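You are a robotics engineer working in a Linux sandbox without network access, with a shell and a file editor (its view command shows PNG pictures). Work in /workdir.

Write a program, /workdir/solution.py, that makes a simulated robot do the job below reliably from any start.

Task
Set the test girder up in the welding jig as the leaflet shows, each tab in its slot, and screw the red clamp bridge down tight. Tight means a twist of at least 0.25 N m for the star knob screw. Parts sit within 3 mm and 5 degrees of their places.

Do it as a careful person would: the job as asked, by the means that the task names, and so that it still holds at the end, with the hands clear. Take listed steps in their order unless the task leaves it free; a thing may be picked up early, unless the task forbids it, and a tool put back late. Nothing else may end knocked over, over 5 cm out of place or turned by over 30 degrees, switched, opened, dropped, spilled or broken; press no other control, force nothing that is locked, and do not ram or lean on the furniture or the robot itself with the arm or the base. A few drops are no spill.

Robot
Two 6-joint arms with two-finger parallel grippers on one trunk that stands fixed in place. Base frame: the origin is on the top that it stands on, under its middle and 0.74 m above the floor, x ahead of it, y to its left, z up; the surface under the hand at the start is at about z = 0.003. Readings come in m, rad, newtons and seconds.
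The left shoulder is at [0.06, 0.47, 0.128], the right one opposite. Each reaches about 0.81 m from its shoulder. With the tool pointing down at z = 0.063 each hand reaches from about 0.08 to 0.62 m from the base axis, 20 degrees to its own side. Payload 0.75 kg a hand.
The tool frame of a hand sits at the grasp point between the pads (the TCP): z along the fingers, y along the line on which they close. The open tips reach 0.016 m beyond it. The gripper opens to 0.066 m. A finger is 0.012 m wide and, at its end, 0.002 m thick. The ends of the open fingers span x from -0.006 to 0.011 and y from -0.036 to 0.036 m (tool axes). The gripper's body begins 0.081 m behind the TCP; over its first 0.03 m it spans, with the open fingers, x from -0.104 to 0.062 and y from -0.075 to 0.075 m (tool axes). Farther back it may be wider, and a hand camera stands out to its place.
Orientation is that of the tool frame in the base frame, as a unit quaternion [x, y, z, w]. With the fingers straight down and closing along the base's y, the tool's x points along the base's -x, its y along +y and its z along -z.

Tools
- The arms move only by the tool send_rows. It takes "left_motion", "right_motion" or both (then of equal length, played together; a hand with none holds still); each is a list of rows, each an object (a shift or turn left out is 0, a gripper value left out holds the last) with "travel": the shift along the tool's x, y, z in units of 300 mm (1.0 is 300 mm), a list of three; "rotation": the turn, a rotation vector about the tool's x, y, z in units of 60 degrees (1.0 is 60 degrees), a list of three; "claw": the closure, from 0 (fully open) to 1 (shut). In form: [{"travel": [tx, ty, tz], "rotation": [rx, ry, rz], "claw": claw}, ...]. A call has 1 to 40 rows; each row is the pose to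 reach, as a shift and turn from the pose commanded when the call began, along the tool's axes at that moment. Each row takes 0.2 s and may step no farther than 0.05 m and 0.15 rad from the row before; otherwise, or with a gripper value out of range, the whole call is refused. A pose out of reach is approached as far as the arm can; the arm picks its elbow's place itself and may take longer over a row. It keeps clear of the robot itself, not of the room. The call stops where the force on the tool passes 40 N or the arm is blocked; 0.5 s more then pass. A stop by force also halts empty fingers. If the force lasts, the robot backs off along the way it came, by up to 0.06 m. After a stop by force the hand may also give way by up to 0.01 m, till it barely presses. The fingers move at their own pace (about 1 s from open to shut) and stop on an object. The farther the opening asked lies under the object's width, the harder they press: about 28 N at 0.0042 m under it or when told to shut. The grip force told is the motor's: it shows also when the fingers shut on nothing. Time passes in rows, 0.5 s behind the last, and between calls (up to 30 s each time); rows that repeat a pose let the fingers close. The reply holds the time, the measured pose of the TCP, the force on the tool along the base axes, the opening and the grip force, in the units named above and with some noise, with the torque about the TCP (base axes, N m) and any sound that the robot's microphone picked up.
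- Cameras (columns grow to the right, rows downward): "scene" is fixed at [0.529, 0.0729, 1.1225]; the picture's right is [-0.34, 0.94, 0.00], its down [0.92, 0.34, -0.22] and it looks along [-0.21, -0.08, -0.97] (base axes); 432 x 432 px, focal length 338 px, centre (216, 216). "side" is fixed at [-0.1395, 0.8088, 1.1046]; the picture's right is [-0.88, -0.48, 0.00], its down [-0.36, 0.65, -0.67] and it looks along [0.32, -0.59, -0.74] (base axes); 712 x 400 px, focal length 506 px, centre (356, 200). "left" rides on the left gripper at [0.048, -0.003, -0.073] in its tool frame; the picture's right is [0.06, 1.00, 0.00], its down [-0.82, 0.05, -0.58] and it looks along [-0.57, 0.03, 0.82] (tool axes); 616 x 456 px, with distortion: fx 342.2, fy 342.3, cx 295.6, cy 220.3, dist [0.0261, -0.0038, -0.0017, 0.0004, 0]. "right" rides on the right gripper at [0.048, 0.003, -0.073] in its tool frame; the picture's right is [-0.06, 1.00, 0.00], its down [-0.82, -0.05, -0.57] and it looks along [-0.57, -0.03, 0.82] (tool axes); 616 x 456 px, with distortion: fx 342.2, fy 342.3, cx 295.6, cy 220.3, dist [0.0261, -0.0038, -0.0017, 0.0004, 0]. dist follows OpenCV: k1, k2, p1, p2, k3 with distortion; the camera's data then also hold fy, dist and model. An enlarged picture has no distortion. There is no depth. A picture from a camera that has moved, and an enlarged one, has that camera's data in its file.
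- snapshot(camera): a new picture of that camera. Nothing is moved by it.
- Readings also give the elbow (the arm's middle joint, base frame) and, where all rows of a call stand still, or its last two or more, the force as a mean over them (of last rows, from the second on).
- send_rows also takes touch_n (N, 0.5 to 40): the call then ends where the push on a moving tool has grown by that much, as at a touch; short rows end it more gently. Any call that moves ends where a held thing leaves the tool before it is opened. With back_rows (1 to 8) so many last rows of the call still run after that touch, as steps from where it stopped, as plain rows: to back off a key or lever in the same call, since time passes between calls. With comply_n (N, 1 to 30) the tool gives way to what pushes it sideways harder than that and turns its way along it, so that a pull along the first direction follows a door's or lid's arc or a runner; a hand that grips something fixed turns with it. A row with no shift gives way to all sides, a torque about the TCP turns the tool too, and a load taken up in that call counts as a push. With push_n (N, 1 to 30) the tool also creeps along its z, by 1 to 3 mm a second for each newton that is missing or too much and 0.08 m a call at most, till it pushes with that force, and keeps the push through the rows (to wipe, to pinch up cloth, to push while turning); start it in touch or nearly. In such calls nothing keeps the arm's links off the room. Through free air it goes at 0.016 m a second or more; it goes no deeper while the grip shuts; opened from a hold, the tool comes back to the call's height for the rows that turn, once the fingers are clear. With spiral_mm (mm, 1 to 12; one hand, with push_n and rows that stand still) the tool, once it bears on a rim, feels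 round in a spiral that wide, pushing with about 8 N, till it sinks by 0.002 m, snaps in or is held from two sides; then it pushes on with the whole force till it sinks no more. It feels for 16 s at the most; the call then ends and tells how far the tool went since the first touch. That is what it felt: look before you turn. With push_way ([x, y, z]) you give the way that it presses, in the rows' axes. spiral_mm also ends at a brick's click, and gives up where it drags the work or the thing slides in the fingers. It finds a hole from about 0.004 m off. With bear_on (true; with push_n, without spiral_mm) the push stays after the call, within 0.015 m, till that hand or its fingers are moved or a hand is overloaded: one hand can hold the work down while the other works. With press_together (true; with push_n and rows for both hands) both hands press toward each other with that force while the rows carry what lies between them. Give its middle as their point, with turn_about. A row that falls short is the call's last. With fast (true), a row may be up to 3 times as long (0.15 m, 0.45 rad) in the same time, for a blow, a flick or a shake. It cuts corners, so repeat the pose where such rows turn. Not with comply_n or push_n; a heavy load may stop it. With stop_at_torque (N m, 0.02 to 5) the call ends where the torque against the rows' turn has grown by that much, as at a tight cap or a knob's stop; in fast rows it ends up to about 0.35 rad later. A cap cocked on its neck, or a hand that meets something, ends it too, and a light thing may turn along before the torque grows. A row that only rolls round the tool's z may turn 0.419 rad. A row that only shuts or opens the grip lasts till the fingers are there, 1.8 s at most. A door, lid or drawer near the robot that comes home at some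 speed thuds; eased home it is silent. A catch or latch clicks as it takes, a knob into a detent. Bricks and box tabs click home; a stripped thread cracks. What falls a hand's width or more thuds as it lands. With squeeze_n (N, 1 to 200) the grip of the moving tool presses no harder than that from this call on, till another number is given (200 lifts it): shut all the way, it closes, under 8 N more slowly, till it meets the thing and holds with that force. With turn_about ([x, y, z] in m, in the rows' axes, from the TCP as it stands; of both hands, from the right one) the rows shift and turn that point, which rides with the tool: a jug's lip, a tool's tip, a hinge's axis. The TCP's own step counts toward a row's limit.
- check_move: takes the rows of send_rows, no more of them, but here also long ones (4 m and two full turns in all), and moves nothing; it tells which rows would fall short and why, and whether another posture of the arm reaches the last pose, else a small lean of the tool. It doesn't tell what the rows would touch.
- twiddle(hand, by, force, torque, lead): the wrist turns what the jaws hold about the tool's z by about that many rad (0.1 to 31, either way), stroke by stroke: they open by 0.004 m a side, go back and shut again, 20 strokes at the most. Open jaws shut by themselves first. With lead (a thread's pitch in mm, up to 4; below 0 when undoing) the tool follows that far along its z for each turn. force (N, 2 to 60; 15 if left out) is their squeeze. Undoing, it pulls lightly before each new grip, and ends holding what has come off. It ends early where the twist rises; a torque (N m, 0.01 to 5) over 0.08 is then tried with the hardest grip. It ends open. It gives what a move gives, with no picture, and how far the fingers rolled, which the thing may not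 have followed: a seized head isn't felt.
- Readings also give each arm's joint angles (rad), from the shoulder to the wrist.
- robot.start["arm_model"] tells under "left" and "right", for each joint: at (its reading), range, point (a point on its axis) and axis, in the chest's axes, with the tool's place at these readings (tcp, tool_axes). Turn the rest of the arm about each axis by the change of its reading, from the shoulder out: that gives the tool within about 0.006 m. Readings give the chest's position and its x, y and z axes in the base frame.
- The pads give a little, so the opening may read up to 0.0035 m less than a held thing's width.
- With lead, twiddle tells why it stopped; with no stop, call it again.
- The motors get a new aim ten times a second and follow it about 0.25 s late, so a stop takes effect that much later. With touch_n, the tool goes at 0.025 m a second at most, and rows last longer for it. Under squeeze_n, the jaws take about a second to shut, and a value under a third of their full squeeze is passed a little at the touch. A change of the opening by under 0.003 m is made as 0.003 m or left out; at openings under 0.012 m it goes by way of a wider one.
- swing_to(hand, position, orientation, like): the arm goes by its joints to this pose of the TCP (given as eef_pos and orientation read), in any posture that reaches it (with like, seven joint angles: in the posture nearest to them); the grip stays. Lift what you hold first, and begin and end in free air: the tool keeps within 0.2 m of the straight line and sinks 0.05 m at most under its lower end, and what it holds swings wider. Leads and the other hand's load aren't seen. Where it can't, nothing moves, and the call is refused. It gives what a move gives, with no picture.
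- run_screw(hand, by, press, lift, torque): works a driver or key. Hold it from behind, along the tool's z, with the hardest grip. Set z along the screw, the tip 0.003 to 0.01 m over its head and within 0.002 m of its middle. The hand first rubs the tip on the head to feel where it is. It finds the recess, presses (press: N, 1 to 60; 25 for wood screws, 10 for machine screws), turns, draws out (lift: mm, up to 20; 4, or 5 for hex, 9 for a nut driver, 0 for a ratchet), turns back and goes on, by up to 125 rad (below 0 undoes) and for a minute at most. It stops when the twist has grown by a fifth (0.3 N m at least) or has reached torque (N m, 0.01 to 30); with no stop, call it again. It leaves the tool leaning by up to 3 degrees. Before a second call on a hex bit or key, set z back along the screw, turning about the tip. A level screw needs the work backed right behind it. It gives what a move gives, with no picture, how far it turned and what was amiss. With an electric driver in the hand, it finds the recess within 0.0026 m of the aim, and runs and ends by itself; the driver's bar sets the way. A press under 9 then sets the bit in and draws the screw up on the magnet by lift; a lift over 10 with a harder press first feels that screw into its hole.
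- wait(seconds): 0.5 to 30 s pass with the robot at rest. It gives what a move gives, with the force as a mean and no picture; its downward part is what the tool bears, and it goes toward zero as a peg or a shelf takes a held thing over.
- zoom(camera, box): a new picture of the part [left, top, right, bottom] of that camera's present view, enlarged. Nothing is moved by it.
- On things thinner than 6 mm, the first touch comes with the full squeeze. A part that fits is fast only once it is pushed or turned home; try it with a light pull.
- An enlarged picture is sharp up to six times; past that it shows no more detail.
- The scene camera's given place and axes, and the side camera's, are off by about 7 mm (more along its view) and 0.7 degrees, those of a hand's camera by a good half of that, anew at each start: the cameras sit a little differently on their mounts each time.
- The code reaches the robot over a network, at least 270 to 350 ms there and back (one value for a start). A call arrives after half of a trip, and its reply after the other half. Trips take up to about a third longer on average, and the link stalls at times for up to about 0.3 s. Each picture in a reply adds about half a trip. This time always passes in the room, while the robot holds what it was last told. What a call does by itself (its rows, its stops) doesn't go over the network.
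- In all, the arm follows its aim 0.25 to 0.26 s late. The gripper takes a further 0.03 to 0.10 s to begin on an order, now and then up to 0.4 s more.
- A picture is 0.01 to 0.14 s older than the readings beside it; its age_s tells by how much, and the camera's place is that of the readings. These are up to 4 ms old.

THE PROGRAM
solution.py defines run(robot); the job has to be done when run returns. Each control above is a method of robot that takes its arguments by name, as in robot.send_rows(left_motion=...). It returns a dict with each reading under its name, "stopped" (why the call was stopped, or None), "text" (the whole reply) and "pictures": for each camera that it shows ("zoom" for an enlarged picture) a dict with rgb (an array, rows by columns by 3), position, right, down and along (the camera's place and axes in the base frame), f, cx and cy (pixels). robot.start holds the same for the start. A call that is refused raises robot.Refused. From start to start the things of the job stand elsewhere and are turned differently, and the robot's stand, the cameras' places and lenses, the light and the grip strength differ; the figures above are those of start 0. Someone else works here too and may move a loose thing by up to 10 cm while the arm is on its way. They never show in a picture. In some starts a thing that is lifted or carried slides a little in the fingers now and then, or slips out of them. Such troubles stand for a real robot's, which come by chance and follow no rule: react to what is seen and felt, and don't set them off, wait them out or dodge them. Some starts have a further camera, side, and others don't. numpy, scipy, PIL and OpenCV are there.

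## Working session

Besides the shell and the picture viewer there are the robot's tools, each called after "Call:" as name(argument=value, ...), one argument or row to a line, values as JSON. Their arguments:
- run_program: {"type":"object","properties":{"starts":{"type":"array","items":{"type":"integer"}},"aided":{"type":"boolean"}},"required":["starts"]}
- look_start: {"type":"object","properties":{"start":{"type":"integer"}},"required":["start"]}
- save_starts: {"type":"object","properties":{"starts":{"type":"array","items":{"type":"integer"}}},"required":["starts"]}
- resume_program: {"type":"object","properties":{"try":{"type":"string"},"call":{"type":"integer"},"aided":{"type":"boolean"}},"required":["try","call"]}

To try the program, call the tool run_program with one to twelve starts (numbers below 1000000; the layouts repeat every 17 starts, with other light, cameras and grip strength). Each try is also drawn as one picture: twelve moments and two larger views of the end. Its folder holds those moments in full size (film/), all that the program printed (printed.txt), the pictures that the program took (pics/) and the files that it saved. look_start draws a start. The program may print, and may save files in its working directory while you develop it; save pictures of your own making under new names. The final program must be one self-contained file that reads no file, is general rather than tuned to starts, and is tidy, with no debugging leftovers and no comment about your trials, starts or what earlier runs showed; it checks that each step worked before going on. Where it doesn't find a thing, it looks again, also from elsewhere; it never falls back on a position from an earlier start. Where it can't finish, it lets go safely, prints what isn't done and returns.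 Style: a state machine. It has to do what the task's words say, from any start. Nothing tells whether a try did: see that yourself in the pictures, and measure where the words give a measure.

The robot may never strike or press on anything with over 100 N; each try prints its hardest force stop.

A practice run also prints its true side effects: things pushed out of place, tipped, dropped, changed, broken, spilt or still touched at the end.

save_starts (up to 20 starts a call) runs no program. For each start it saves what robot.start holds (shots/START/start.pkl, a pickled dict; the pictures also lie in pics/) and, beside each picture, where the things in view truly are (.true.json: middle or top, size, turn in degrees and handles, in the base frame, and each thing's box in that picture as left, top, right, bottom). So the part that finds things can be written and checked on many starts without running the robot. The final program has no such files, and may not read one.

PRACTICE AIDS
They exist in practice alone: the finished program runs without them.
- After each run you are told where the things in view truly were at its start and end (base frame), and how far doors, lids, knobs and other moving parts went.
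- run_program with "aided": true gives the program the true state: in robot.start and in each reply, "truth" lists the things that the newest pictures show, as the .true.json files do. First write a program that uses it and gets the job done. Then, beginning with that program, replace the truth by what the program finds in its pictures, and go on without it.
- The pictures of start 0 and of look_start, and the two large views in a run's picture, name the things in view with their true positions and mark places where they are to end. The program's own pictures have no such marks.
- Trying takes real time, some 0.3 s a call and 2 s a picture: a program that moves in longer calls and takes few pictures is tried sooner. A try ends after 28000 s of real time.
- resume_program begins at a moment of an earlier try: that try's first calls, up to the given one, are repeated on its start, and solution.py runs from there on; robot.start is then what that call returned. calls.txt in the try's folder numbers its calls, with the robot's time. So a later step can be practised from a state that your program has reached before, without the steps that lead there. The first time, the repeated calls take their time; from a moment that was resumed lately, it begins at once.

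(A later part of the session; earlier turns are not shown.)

```bash
cd /workdir; cat dev/mini.py dev/util.py dev/scene.py dev/parts.py solution.py; ls runs/ runs/010_start21 runs/010_start21/pics | head -90; cat runs/007_start3/calls.txt | head -20
```

```text
"""Small motion helper for measuring runs."""
import sys,pickle,time
sys.path.insert(0,'/workdir/src')
from a_geom import *
DOWN=np.diag([-1.,1,-1])
def ori(yaw=0,pitch=0,roll=0):
    return rot(Z*yaw*DEG)@DOWN@rot(Y*pitch*DEG)@rot(X*roll*DEG)
class Mini:
    def __init__(s,robot):
        s.r=robot; st=robot.start; s.LOG=[]
        s.C={h:Chain(st['arm_model'][h],np.array(st['chest position'])) for h in HANDS}
        s.cmd={h:read_pose(st,h) for h in HANDS}; s.last=st
    def send(s,h,poses,tag='move',claw=None,**kw):
        T0=s.cmd[h]; rows=[]
        for T in poses:
            D=inv(T0)@T
            rows.append(dict(travel=list(D[:3,3]/0.3),rotation=list(rotvec(D[:3,:3])/(np.pi/3))))
            if claw is not None: rows[-1]['claw']=claw
        r=s.r.send_rows(**{h+'_motion':rows},**kw)
        s.cmd[h]=poses[-1]; s.last=r
        if r['stopped'] or 'out of reach' in r['text']:
            s.cmd[h]=read_pose(r,h); print('!',len(s.LOG),r['stopped'],[l for l in r['text'].split('\n') if 'reach' in l])
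        s.LOG.append((tag,h,s.cmd[h],r))
        return r
    def line(s,h,T,step=0.03,**kw):
        g=gap(s.cmd[h],T); n=int(max(norm(g[:3])/step,norm(g[3:])/0.12))+1
        return s.send(h,[blend(s.cmd[h],T,min(i/n,1)) for i in range(1,n+2)],**kw)
    def joint(s,h,T,tag='move',**kw):
        c=s.C[h]; qa=c.inverse(s.cmd[h]); q=c.inverse(T); m=2
        while True:
            P=[c.forward(qa+(q-qa)*i/m) for i in range(m+1)]
            G=np.array([gap(a,b) for a,b in zip(P,P[1:])])
            if np.linalg.norm(G[:,:3],axis=1).max()<0.045 and np.linalg.norm(G[:,3:],axis=1).max()<0.14: break
            m+=1
        P=P[1:]+[P[-1]]
        while P:
            r=s.send(h,P[:40],tag,**kw); P=P[40:]
        return r
    def claw(s,h,w,**kw): return s.send(h,[s.cmd[h]],'claw',claw=float(np.clip(1-w/0.066,0,1)),**kw)
    def snap(s,h):
        r=s.r.snapshot(camera=h); s.LOG.append(('snap',h,s.last,r)); return r
    def zoom(s,h,box):
        r=s.r.zoom(camera=h,box=[int(b) for b in box]); s.LOG.append(('zoom',h,s.last,r)); return r
    def look(s,h,point,dist,R):
        return pose(np.array(point)-R@unit([-0.3,0,0.95])*dist-R@[0.048,0,-0.073],R)
    def save(s): pickle.dump(s.LOG,open('log.pkl','wb'))
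def true2read(m,h,T):
    x=pickle.load(open('/workdir/dev/kin3.pkl','rb')); o=x[4+26*(h=='right'):][:26]; c=m.C[h]
    T=inv(nudged(np.eye(4),np.r_[o[18:21]*MM,o[21:23]*DEG,0],c.shoulder))@T
    return c.forward(c.inverse(T)-o[:6]*DEG)
def reach(m,h,T,n=2,**kw):
    G=true2read(m,h,T); m.line(h,G,**kw)
    for i in range(n):
        g=gap(read_pose(m.last,h),G)
        if norm(g[:3])<1.5e-3: break
        m.line(h,nudged(m.cmd[h],g),**kw)
    return gap(read_pose(m.last,h),G)
import sys,pickle,glob,json; sys.path[:0]=['/workdir/src','/workdir/dev']
from d_vision import *
from mont import mont
np.set_printoptions(precision=2,suppress=True,linewidth=170)
def draw(view,bodies,others=(),scale=2,colour=(0,255,0),im=None,box=None):
    if im is None: im=cv2.resize(np.clip(view.rgb[:,:,::-1],0,255).astype(np.uint8),None,fx=scale,fy=scale,interpolation=cv2.INTER_CUBIC)
    e=Edges([view],bodies,others)
    if len(e.points):
        e.search(3); b,_=e.match(np.zeros(len(e.points)),1.2)
        for p,q in zip(e.pixels,b):
            c=tuple(int(round(x*16)) for x in (p+0.5)*scale-0.5)
            cv2.circle(im,c,14,colour if q>0.35 else (255,0,255),-1,cv2.LINE_AA,4)
    return im
def rectify(view,T,xs,ys,res=8):
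    gx,gy=np.meshgrid(np.arange(xs[0],xs[1],1/res),np.arange(ys[0],ys[1],1/res))
    px=view.project(apply(T,np.stack([gx,gy,0*gx],-1)*MM)).astype(np.float32)
    return cv2.remap(view.rgb,px[...,0],px[...,1],cv2.INTER_CUBIC)
def snaps(run):
    return [(tag,h,r0,r['pictures'][h if tag=='snap' else 'zoom']) for tag,h,r0,r in pickle.load(open(f'/workdir/runs/{run}/log.pkl','rb')) if tag in('snap','zoom')]
from scipy.spatial import cKDTree
def bundle(build,P,free,views,rounds=4,cov=None,reach=(5,4,3,3,3,3,3,3),quiet=False,others=()):
    """build(P)->list of bodies; refines P[free] and the views' poses."""
    cov=spread(5,2) if cov is None else cov
    for it in range(rounds):
        B=build(P); Bs=[build({**P,k:P[k]+0.01}) for k in free]
        H=np.eye(len(free))/4.0; g=np.zeros(len(free)); keep=[]
        for v in views:
            e=Edges([v],B,others)
            if len(e.points)<10: continue
            e.search(reach[it]); borne,target=e.match(np.zeros(len(e.points)),reach[it]/2.5)
            A=np.zeros((len(e.points),len(free)))
            for j,B2 in enumerate(Bs):
                pts=np.vstack([apply(b.pose,b.shape.outline(apply(inv(b.pose),v.eye))[:,:3]) for b in B2])
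                d,i=cKDTree(pts).query(e.points); A[:,j]=np.where(d<1e-4,((pts[i]-e.points)*e.pull).sum(1)/0.01,0)
            piv=e.points.mean(0); S=e.slopes(piv); w=e.weight*borne/0.5
            Hc=np.linalg.inv(repivot(cov,v.eye,piv) )+S.T@(S*w[:,None]); Hci=np.linalg.inv(Hc); Hx=S.T@(A*w[:,None]); gc=S.T@(w*target)
            H+=A.T@(A*w[:,None])-Hx.T@Hci@Hx; g+=A.T@(w*target)-Hx.T@Hci@gc
            keep.append((v,piv,Hci,Hx,gc,(e.weight@borne)/e.weight.sum()))
        dp=np.linalg.solve(H,g) if free else g
        for k,d in zip(free,dp): P[k]+=d
        for v,piv,Hci,Hx,gc,_ in keep:
            v.pose=inv(nudged(np.eye(4),Hci@(gc-Hx@dp),piv))@v.pose
    sd=np.sqrt(np.diag(np.linalg.inv(H))) if free else []
    if not quiet: print(' '.join('%s=%.2f(%.2f)'%(k,P[k],s) for k,s in zip(free,sd))); print('support',np.array([k[-1] for k in keep]))
    return P
def grid(im,xs,ys,res,step=10):
    im=np.clip(im[:,:,::-1],0,255).astype(np.uint8).copy()
    for x in range(int(np.ceil(xs[0]/step))*step,int(xs[1]),step):
        u=int((x-xs[0])*res); cv2.line(im,(u,0),(u,8),(0,0,255),1)
        if x%(2*step)==0: cv2.putText(im,str(x),(u-10,20),0,0.35,(0,0,255),1)
        for y in range(int(np.ceil(ys[0]/step))*step,int(ys[1]),step): cv2.circle(im,(u,int((y-ys[0])*res)),1,(0,0,255),-1)
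    for y in range(int(np.ceil(ys[0]/step))*step,int(ys[1]),step):
        if y%(2*step)==0: cv2.putText(im,str(y),(0,int((y-ys[0])*res)+4),0,0.35,(0,0,255),1)
    return im
def filepic(f):
    p=json.load(open(f[:-4]+'.json')); p['rgb']=cv2.imread(f)[:,:,::-1]; return p
def fingers0(view,T,w):
    out=[]
    for sg in(1,-1):
        s=Shape(); s.solid([(x,sg*(w*500+y),16) for x in(-7,7) for y in(-1,3)]+[(x,sg*(w*500+y),-30) for x in(-14,14) for y in(0,32)]+[(x,sg*(w*500+y),-75) for x in(-22,22) for y in(0,40)])
        out.append(Body(s.done(),view.pose@inv(view.given)@T))
    return out
def grav(c,q):
    T,p,a=c.frames(q); out=np.zeros(6)
    for m,pt,n in((0.8,(p[1]+p[2])/2,2),(0.7,(p[2]+p[3])/2,3),(0.9,p[4]+T[:3,2]*0.09,6)):
        out[:n]+=(np.cross(pt-p[:n],-Z*9.8*m)*a[:n]).sum(1)
    return out
_d=pickle.load(open('/workdir/shots/3/start.pkl','rb'))
C3={h:Chain(_d['arm_model'][h],np.array(_d['chest position'])) for h in HANDS}
def view3(h,r,p):
    """start 3 picture with the offline calibration"""
    x=pickle.load(open('/workdir/dev/kin3.pkl','rb')); v=View(p); c=C3[h]; T=read_pose(r,h); q=c.inverse(T); M=inv(T)@v.given
    o=x[4+26*(h=='right'):][:26]
    T=nudged(c.forward(q+o[:6]*DEG+o[12:18]*grav(c,q)*DEG),np.r_[o[18:21]*MM,o[21:23]*DEG,0],c.shoulder)
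    v.tool=T; v.mount=nudged(M,np.r_[o[6:9]*MM,o[9:12]*DEG]); v.pose=T@v.mount; v.w=r[h+'_gripper_width']
    v.blind=[]
    for b in fingers0(v,np.eye(4),v.w): v.blind.append(Body(b.shape,T))
    return v
from util import *
from f_world import *
import time
def tiles(n):
    L=pickle.load(open(glob.glob(f'/workdir/runs/0[01][08]_start{n}/log.pkl')[0],'rb'))
    return [e[3]['pictures']['scene' if e[0]=='snap' else 'zoom'] for e in L if e[0] in('snap','zoom')],L
def truth(n):
    d={}
    for f in glob.glob(f'/workdir/shots/{n%17}/pics/*.true.json'):
        for t in json.load(open(f))['things']: d[(t['name'],tuple(t['centre']))]=t
    return list(d.values())
def fixtures(n):
    T,L=tiles(n); v=mosaic(T[0],T[1:],3); w=World([np.array([.06,.47,.128]),np.array([.06,-.47,.128])])
    w.find_jig(v); c=w.anchor(v,spread((7,7,12),0.7,v.pose[:3,:3])); assert c is not None
    w.block=w.find_fixture(v,BLOCK,'block',(-110,-40,26),WOOD,0.25)
    w.rack=w.find_fixture(v,RACK,'rack',(50,100,4.5),WOOD,0.15)
    w.leaflet=w.find_fixture(v,LEAFLET,'leaflet',(9,-90,16),BLACK,0.3,1.0)
    return v,w
if __name__=='__main__':
    ims=[]
    for n in map(int,sys.argv[1:]):
        t=time.time(); v,w=fixtures(n); out=[]
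        for b in (w.jig,w.block,w.rack,w.leaflet):
            if b is None: out.append('NONE'); continue
            T=b.pose if b in (w.jig,w.leaflet) else inv(w.jig.pose)@b.pose
            f=align([v],[b],w.bodies(b),b.middle,spread(1,.2))
            out.append('%s %.1f s%.2f a%d'%(T[:2,3]*1000,np.degrees(math.atan2(T[1,0],T[0,0])),f.support,f.amount))
        print(n,*out,round(time.time()-t),sep=' | '); pickle.dump((v.pose,[b and b.pose for b in (w.jig,w.block,w.rack,w.leaflet)]),open(f'dev/fx{n}.pkl','wb'))
        ims.append(draw(v,w.fixtures+[w.leaflet]*bool(w.leaflet),scale=1))
    mont(ims[:4],'dev/a.png',2,900)
from scene import *
def load(n):
    T,L=tiles(n); v=mosaic(T[0],T[1:],3); w=World([np.array([.06,.47,.128]),np.array([.06,-.47,.128])])
    v.pose,F=pickle.load(open(f'dev/fx{n}.pkl','rb'))
    w.jig,w.block,w.rack,w.leaflet=[Body(s,f) if f is not None else None for s,f in zip((JIG,BLOCK,RACK,LEAFLET),F)]
    v.blind=[Body(s,pose([.06,y,.128],rot(Z*np.sign(y)*62*DEG)@rot(Y*a))@pose([0,0,0])) for y in(-.47,.47) for s,a in((UPPER_ARM,-.1),)]+[Body(boxes(((0,420),(-70,70),(0,400))),pose([.06,y,.128],rot(Z*np.sign(y)*62*DEG))) for y in (-.47,.47)]
    w.parts=[Part(k,w.rack.pose@T,None) for k,T in RACK_PLACES]
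    return v,w
if __name__=='__main__':
  for n in map(int,sys.argv[1:]):
    v,w=load(n); print(n)
    for k in (BRIDGE,STUD,DISC,SCREW):
        t=time.time(); F=w.find(v,k,most=NEEDED[k]+2)
        print('  ',k.name[:9],round(time.time()-t),' '.join('%.2f(%d,%d,%d t%d)'%(p.merit,*(p.spot*1000),np.degrees(angle(p.pose[:3,2],Z))) for p in F))
        w.parts+=F[:NEEDED[k]]
    cv2.imwrite(f'dev/im{n}.png',draw(v,w.parts[9:],scale=1))
    pickle.dump([(p.name,p.pose) for p in w.parts],open(f'dev/pt{n}.pkl','wb'))
import sys,time
sys.path[:0]=['/workdir/dev','/workdir/src']
from mini import *
from d_vision import View
def probe(m,h,poses):
    T0=m.cmd[h]; rows=[]
    for T in poses:
        D=inv(T0)@T; rows.append(dict(travel=list(D[:3,3]/0.3),rotation=list(rotvec(D[:3,:3])/(np.pi/3))))
    r=m.r.check_move(**{h+'_motion':rows}); return r
def run(robot):
    t0=time.time(); m=Mini(robot); f=open('out.txt','w')
    for h,s in (('left',1),('right',-1)):
        c=m.C[h]; a=s*62*DEG
        m.joint(h,pose([0.06+0.3*np.cos(a),s*0.47+0.3*np.sin(a),0.25],ori(s*62)))
    v=View(m.snap('scene')['pictures']['scene'])
    for x in (0.1,0.45):
        for y in (-0.55,-0.2,0.15,0.5):
            c=np.clip(v.project(np.array([x,y,0.])),72,360)
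            m.zoom('scene',np.r_[c-72,c+72])
    m.LOG.append(('start',None,None,robot.start))
    m.save(); print(time.strftime('%H:%M:%S',time.gmtime(t0)),round(time.time()-t0),'side' in robot.start['pictures'])
    h='right'
    for a in (76,77,78,80,85,90,95,100,110,130,160):
        T=pose([0.06+0.3*np.cos(a*DEG),-0.47+0.3*np.sin(a*DEG),0.2],ori(a))
        print(a,probe(m,h,[T])['text'],file=f)
    for a in (90,):
        T=pose([0.06+0.3*np.cos(a*DEG),-0.47+0.3*np.sin(a*DEG),0.2],ori(a))
        try: print(robot.swing_to(hand=h,position=list(T[:3,3]),orientation=list(Rotation.from_matrix(T[:3,:3]).as_quat()))['text'],file=f)
        except robot.Refused as e: print('refused',e,file=f)
runs/:
002_start3
003_start3
004_start3
005_start3
006_start3
007_start3
008_start17
008_start18
008_start19
008_start20
009_start20
010_start21
010_start22
010_start23
010_start24
010_start25
010_start26
010_start27
010_start28
010_start29
010_start30
010_start31
010_start32

runs/010_start21:
calls.txt
film
film.png
log.pkl
out.txt
pics
printed.txt
solution.py

runs/010_start21/pics:
000_left.json
000_left.png
000_right.json
000_right.png
000_scene.json
000_scene.png
000_side.json
000_side.png
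004_scene.json
004_scene.png
005_zoom.json
005_zoom.png
006_zoom.json
006_zoom.png
007_zoom.json
007_zoom.png
008_zoom.json
008_zoom.png
009_zoom.json
009_zoom.png
010_zoom.json
010_zoom.png
011_zoom.json
011_zoom.png
012_zoom.json
012_zoom.png
1 3.7 s send_rows
2 5.8 s send_rows
3 6.1 s snapshot
4 8.5 s send_rows
5 8.8 s snapshot
6 11.2 s send_rows
7 11.6 s snapshot
8 14.0 s send_rows
9 14.3 s snapshot
10 14.9 s snapshot
11 15.4 s zoom
12 15.9 s snapshot
13 20.5 s send_rows
14 21.9 s send_rows
15 23.5 s send_rows
16 24.8 s send_rows
17 25.2 s snapshot
18 27.2 s send_rows
19 28.4 s send_rows
20 28.7 s snapshot
```

View /workdir/start0/pics/000_scene.png

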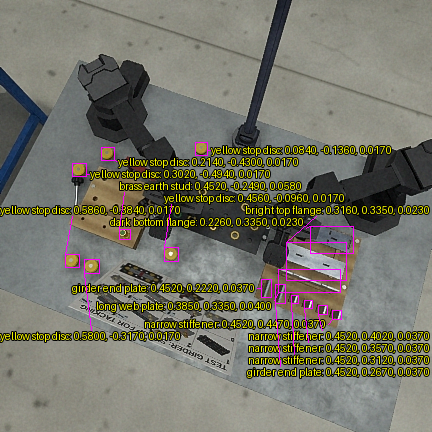

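View /workdir/start0/pics/000_side.png

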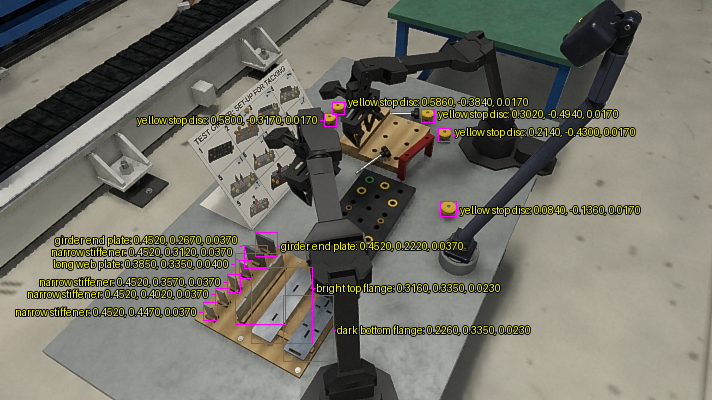

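```bash
cd /workdir; cat dev/mont.py; cat dev/o1.txt dev/o2.txt | cut -c1-230; ls runs/003_start3/pics runs/004_start3/pics runs/005_start3/pics runs/006_start3/pics runs/007_start3/pics runs/009_start20/pics| grep png | tr '\n' ' '
```

```text
import cv2,sys,glob,numpy as np,os
def mont(ims,out,cols=2,w=None,labels=None):
    if w: ims=[cv2.resize(i,(w,int(i.shape[0]*w/i.shape[1])),interpolation=cv2.INTER_AREA if w<i.shape[1] else cv2.INTER_CUBIC) for i in ims]
    H=max(i.shape[0] for i in ims); W=max(i.shape[1] for i in ims)
    rows=(len(ims)+cols-1)//cols
    o=np.zeros((H*rows,W*cols,3),np.uint8)
    for k,i in enumerate(ims):
        y,x=k//cols*H,k%cols*W
        o[y:y+i.shape[0],x:x+i.shape[1]]=i
        if labels: cv2.putText(o,labels[k],(x+3,y+H-6),0,0.5,(0,255,255),1)
    cv2.imwrite(out,o)
if __name__=='__main__':
    out,cols,w=sys.argv[1],int(sys.argv[2]),int(sys.argv[3])
    fs=sys.argv[4:]
    mont([cv2.imread(f) for f in fs],out,cols,w or None,[os.path.basename(f)[:-4] for f in fs])
17
   clamp bri 3 0.80(248,-269,78 t0) 0.32(257,-308,29 t178)
   brass stu 2 0.65(456,-247,80 t0) 0.21(212,-435,54 t3) 0.20(450,-90,54 t3)
   stop disc 3 0.86(585,-314,27 t0) 0.84(592,-380,27 t0) 0.83(458,-94,27 t0) 0.83(87,-139,27 t6) 0.82(308,-494,27 t0) 0.78(220,-431,27 t0)
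   star knob 6 0.54(343,-486,20 t83) 0.34(-106,189,22 t80) 0.30(-110,424,20 t83) 0.29(-18,252,20 t84)
18
   clamp bri 2 0.67(384,-286,78 t0)
   brass stu 3 0.62(454,-76,80 t0) 0.23(407,269,54 t7) 0.21(139,68,54 t4)
   stop disc 4 0.84(139,79,27 t4) 0.82(116,-156,27 t3) 0.80(105,-246,27 t5) 0.77(409,278,27 t0) 0.77(174,-250,27 t5) 0.72(206,-324,27 t2)
   star knob 6 0.57(547,-183,20 t82) 0.31(-96,-406,25 t79) 0.30(-101,451,20 t82) 0.30(-98,20,20 t83)
19
   clamp bri 3 0.82(152,-306,80 t8)
   brass stu 2 0.62(464,-210,80 t0) 0.19(326,-442,54 t3) 0.18(437,44,10 t176)
   stop disc 3 0.75(68,-165,27 t4) 0.74(551,-250,27 t0) 0.74(106,-53,27 t7) 0.74(446,43,27 t0) 0.71(463,-48,27 t0) 0.70(329,-450,27 t9)
   star knob 7 0.54(474,-480,25 t79) 0.45(537,-351,19 t88) 0.30(-114,434,20 t82) 0.25(299,-127,44 t81)
20
   clamp bri 3 0.73(121,-344,13 t89)
   brass stu 2 0.65(450,-223,79 t0) 0.20(165,-88,54 t3) 0.20(430,-84,54 t4)
   stop disc 4 0.84(467,-462,27 t0) 0.83(438,-79,27 t0) 0.82(417,111,27 t0) 0.80(350,-161,27 t0) 0.80(34,-155,27 t7) 0.80(170,-96,27 t11)
   star knob 6 0.56(381,-480,23 t80) 0.51(186,-326,20 t82) 0.34(-103,-446,36 t74) 0.26(18,-55,19 t86)
21
   clamp bri 3 0.75(26,-213,79 t0)
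   brass stu 3 0.60(402,-389,79 t0) 0.23(299,-308,30 t94) 0.22(354,-73,54 t5)
   stop disc 4 0.77(576,-466,27 t0) 0.75(500,-491,27 t0) 0.68(357,-64,27 t0) 0.64(375,-323,27 t1) 0.49(276,-308,21 t90)
   star knob 6 0.52(378,-264,20 t82) 0.52(437,-651,25 t79) 0.19(228,-308,41 t85)
22
   clamp bri 3 0.76(176,-129,78 t0)
   brass stu 3 0.65(460,-189,79 t0) 0.21(249,-326,54 t5) 0.21(130,-255,54 t1)
   stop disc 4 0.78(349,-455,27 t0) 0.77(477,79,27 t6) 0.76(472,-87,27 t7) 0.74(649,-180,27 t0) 0.70(122,-259,27 t0) 0.67(243,-332,27 t1)
   star knob 4 0.65(432,-99,23 t80) 0.57(415,-421,20 t84) 0.28(-116,-441,21 t81) 0.26(-91,-423,20 t83)
23
   clamp bri 2 0.82(148,-283,78 t0)
   brass stu 2 0.46(442,-195,80 t0) 0.20(382,164,54 t6) 0.19(358,-451,10 t174)
   stop disc 4 0.76(545,-215,27 t6) 0.73(462,-440,27 t0) 0.73(352,-452,27 t0) 0.71(411,8,7 t177) 0.70(72,-84,27 t7) 0.70(390,175,8 t173)
   star knob 4 0.59(505,-268,19 t85) 0.45(442,-346,122 t1) 0.25(-108,-425,20 t83) 0.23(-94,435,20 t81)
24
   clamp bri 3 0.79(115,-322,78 t0) 0.27(132,-368,8 t177)
   brass stu 2 0.64(451,-192,79 t0) 0.20(552,-286,11 t171) 0.20(395,-70,54 t2)
   stop disc 3 0.79(223,-459,27 t0) 0.79(627,-263,27 t0) 0.75(557,-285,27 t1) 0.75(91,-204,27 t0) 0.74(388,-76,27 t0) 0.71(417,0,27 t8)
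   star knob 3 0.60(236,-320,23 t80) 0.53(180,-229,19 t86) 0.22(607,-675,20 t84) 0.21(256,220,44 t84)
25
   clamp bri 2 0.81(177,-296,79 t0) 0.29(202,-313,33 t177) 0.23(141,-337,14 t88)
   brass stu 2 0.64(449,-120,79 t0) 0.21(229,-49,54 t4) 0.19(160,-164,54 t1)
   stop disc 3 0.87(384,161,27 t6) 0.81(476,-9,27 t0) 0.80(297,-196,33 t0) 0.79(151,-168,27 t0) 0.78(84,-67,27 t0) 0.65(221,-53,21 t52)
   star knob 4 0.64(360,-354,23 t80) 0.56(522,-207,19 t86) 0.17(257,291,46 t84)
26
   clamp bri 3 0.79(33,-186,80 t5)
   brass stu 2 0.65(452,-252,80 t0) 0.21(461,-488,54 t3) 0.19(241,-494,54 t3)
   stop disc 3 0.82(171,-141,27 t6) 0.78(464,-498,27 t0) 0.78(167,-220,27 t5) 0.78(136,-25,27 t5) 0.77(161,-306,27 t5) 0.72(241,-504,27 t8)
   star knob 5 0.68(379,-179,20 t82) 0.61(521,-361,22 t81) 0.27(-120,250,20 t84) 0.25(-105,425,20 t82)
27
   clamp bri 2 0.80(294,-356,78 t0) 0.23(319,-403,7 t177)
   brass stu 3 0.60(438,-86,79 t0) 0.24(646,-140,10 t179) 0.19(232,-149,10 t177)
   stop disc 3 0.80(152,-250,27 t0) 0.78(120,-37,27 t0) 0.77(260,-24,27 t0) 0.76(369,-18,27 t0) 0.63(228,-168,21 t53) 0.31(656,-144,22 t50)
   star knob 6 0.63(439,-321,20 t84) 0.61(488,-135,23 t80) 0.30(-112,-44,20 t82) 0.21(-12,-393,20 t82)
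28
   clamp bri 2 0.74(112,-188,88 t12) 0.28(67,-195,80 t9)
   brass stu 4 0.65(468,-188,80 t0) 0.22(415,-108,12 t91) 0.21(533,-253,54 t10)
   stop disc 3 0.86(440,-425,27 t0) 0.85(548,-389,27 t0) 0.84(548,-249,27 t0) 0.81(148,-320,27 t0) 0.81(224,-301,27 t0) 0.64(383,-107,21 t89)
   star knob 6 0.56(393,-446,26 t79) 0.53(428,71,19 t87) 0.36(-78,-419,31 t76) 0.34(-94,433,31 t76)
29
   clamp bri 3 0.73(131,-263,78 t0) 0.24(107,-303,38 t72)
   brass stu 2 0.67(437,-172,79 t0) 0.19(522,-211,54 t3) 0.19(140,-155,54 t3)
   stop disc 4 0.82(518,-220,27 t0) 0.81(621,-327,27 t1) 0.81(242,-386,27 t0) 0.80(439,80,27 t7) 0.80(144,-47,27 t0) 0.80(130,-160,27 t0)
   star knob 5 0.62(407,-394,20 t82) 0.51(333,-108,20 t82) 0.20(239,238,46 t84) 0.19(-80,-27,20 t83)
30
   clamp bri 3 0.79(512,-401,78 t0) 0.27(494,-448,10 t176)
   brass stu 3 0.60(469,-188,79 t0) 0.18(413,83,10 t177) 0.17(148,-121,10 t176)
   stop disc 3 0.78(607,-268,27 t0) 0.78(283,-470,27 t0) 0.76(152,-234,27 t0) 0.73(420,84,27 t10) 0.72(443,-119,27 t1) 0.71(140,-126,27 t0)
   star knob 3 0.60(189,-303,19 t86) 0.50(222,-157,22 t81) 0.26(270,224,44 t84) 0.25(-101,-424,20 t83)
31
   clamp bri 3 0.77(192,-122,87 t10)
   brass stu 3 0.61(438,-215,80 t0) 0.23(495,-269,10 t176) 0.22(395,98,54 t7)
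   stop disc 4 0.81(497,-277,27 t0) 0.80(495,-449,27 t0) 0.78(629,-255,27 t0) 0.75(374,-52,27 t0) 0.74(398,107,27 t0) 0.70(198,-455,27 t0)
   star knob 6 0.63(129,-251,19 t85) 0.56(358,-451,19 t86) 0.34(-116,-445,30 t77) 0.20(-116,4,20 t82)
32
   clamp bri 2 0.77(73,-276,80 t6)
   brass stu 2 0.65(435,-92,80 t0) 0.21(432,47,54 t4) 0.20(394,234,54 t5)
   stop disc 3 0.83(98,-74,27 t4) 0.79(574,-148,27 t0) 0.76(352,-303,27 t1) 0.73(403,231,27 t0) 0.69(436,56,27 t0) 0.15(-114,7,21 t86)
   star knob 6 0.65(311,-29,20 t84) 0.59(490,-240,20 t83) 0.34(-107,-422,36 t74) 0.31(-112,431,28 t77)
000_left.png 000_right.png 000_scene.png 000_side.png 001_zoom.png 002_zoom.png 003_zoom.png 004_zoom.png 005_zoom.png 006_zoom.png 007_zoom.png 008_zoom.png 000_left.png 000_right.png 000_scene.png 000_side.png 002_left.png 004_left.png 007_left.png 010_left.png 012_left.png 015_left.png 017_left.png 019_left.png 022_left.png 024_left.png 027_left.png 029_left.png 032_right.png 034_right.png 037_right.png 039_right.png 042_right.png 000_left.png 000_right.png 000_scene.png 000_side.png 006_left.png 012_left.png 017_left.png 023_left.png 029_left.png 035_left.png 041_left.png 047_left.png 052_left.png 058_left.png 064_left.png 070_left.png 076_left.png 082_left.png 087_left.png 098_left.png 101_left.png 104_left.png 107_left.png 110_left.png 112_left.png 115_left.png 117_left.png 120_left.png 122_left.png 125_left.png 127_left.png 129_left.png 132_left.png 134_left.png 136_left.png 139_left.png 142_left.png 144_left.png 147_left.png 149_left.png 152_left.png 155_left.png 157_left.png 160_left.png 162_left.png 168_right.png 170_right.png 173_right.png 175_right.png 177_right.png 180_right.png 182_right.png 185_right.png 187_right.png 189_right.png 191_right.png 194_right.png 196_right.png 198_right.png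 201_right.png 203_right.png 205_right.png 208_right.png 210_right.png 212_right.png 215_right.png 217_right.png 219_right.png 221_right.png 223_right.png 225_right.png 000_left.png 000_right.png 000_scene.png 000_side.png 003_left.png 006_left.png 008_left.png 009_zoom.png 011_left.png 014_left.png 015_zoom.png 017_left.png 021_right.png 023_right.png 025_right.png 028_right.png 030_right.png 032_right.png 035_left.png 037_left.png 040_left.png 043_left.png 045_left.png 048_left.png 051_left.png 054_left.png 057_left.png 059_left.png 062_left.png 064_left.png 067_left.png 070_left.png 072_left.png 075_left.png 077_left.png 080_left.png 082_left.png 085_left.png 087_left.png 090_left.png 092_left.png 094_left.png 098_left.png 100_left.png 103_left.png 105_left.png 107_left.png 110_left.png 113_left.png 115_left.png 119_right.png 121_right.png 123_right.png 125_right.png 128_right.png 130_right.png 132_right.png 134_right.png 137_right.png 139_right.png 141_right.png 144_right.png 146_right.png 149_right.png 152_right.png 154_right.png 157_right.png 159_right.png 161_right.png 163_right.png 165_right.png 168_right.png 170_right.png 000_left.png 000_right.png 000_scene.png 000_side.png 004_right.png 006_right.png 009_right.png 011_right.png 012_left.png 013_zoom.png 014_right.png 020_left.png 024_left.png 026_left.png 030_left.png 031_right.png 032_zoom.png 035_right.png 036_zoom.png 049_left.png 053_left.png 055_left.png 059_left.png 060_right.png 061_zoom.png 064_right.png 065_zoom.png 076_left.png 080_left.png 082_left.png 086_left.png 087_right.png 088_zoom.png 091_right.png 092_zoom.png 103_left.png 107_left.png 109_left.png 113_left.png 114_right.png 115_zoom.png 117_right.png 118_zoom.png 131_right.png 135_right.png 139_right.png 140_left.png 141_zoom.png 152_right.png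 158_right.png 162_right.png 163_left.png 164_zoom.png 000_left.png 000_right.png 000_scene.png 000_side.png 
```

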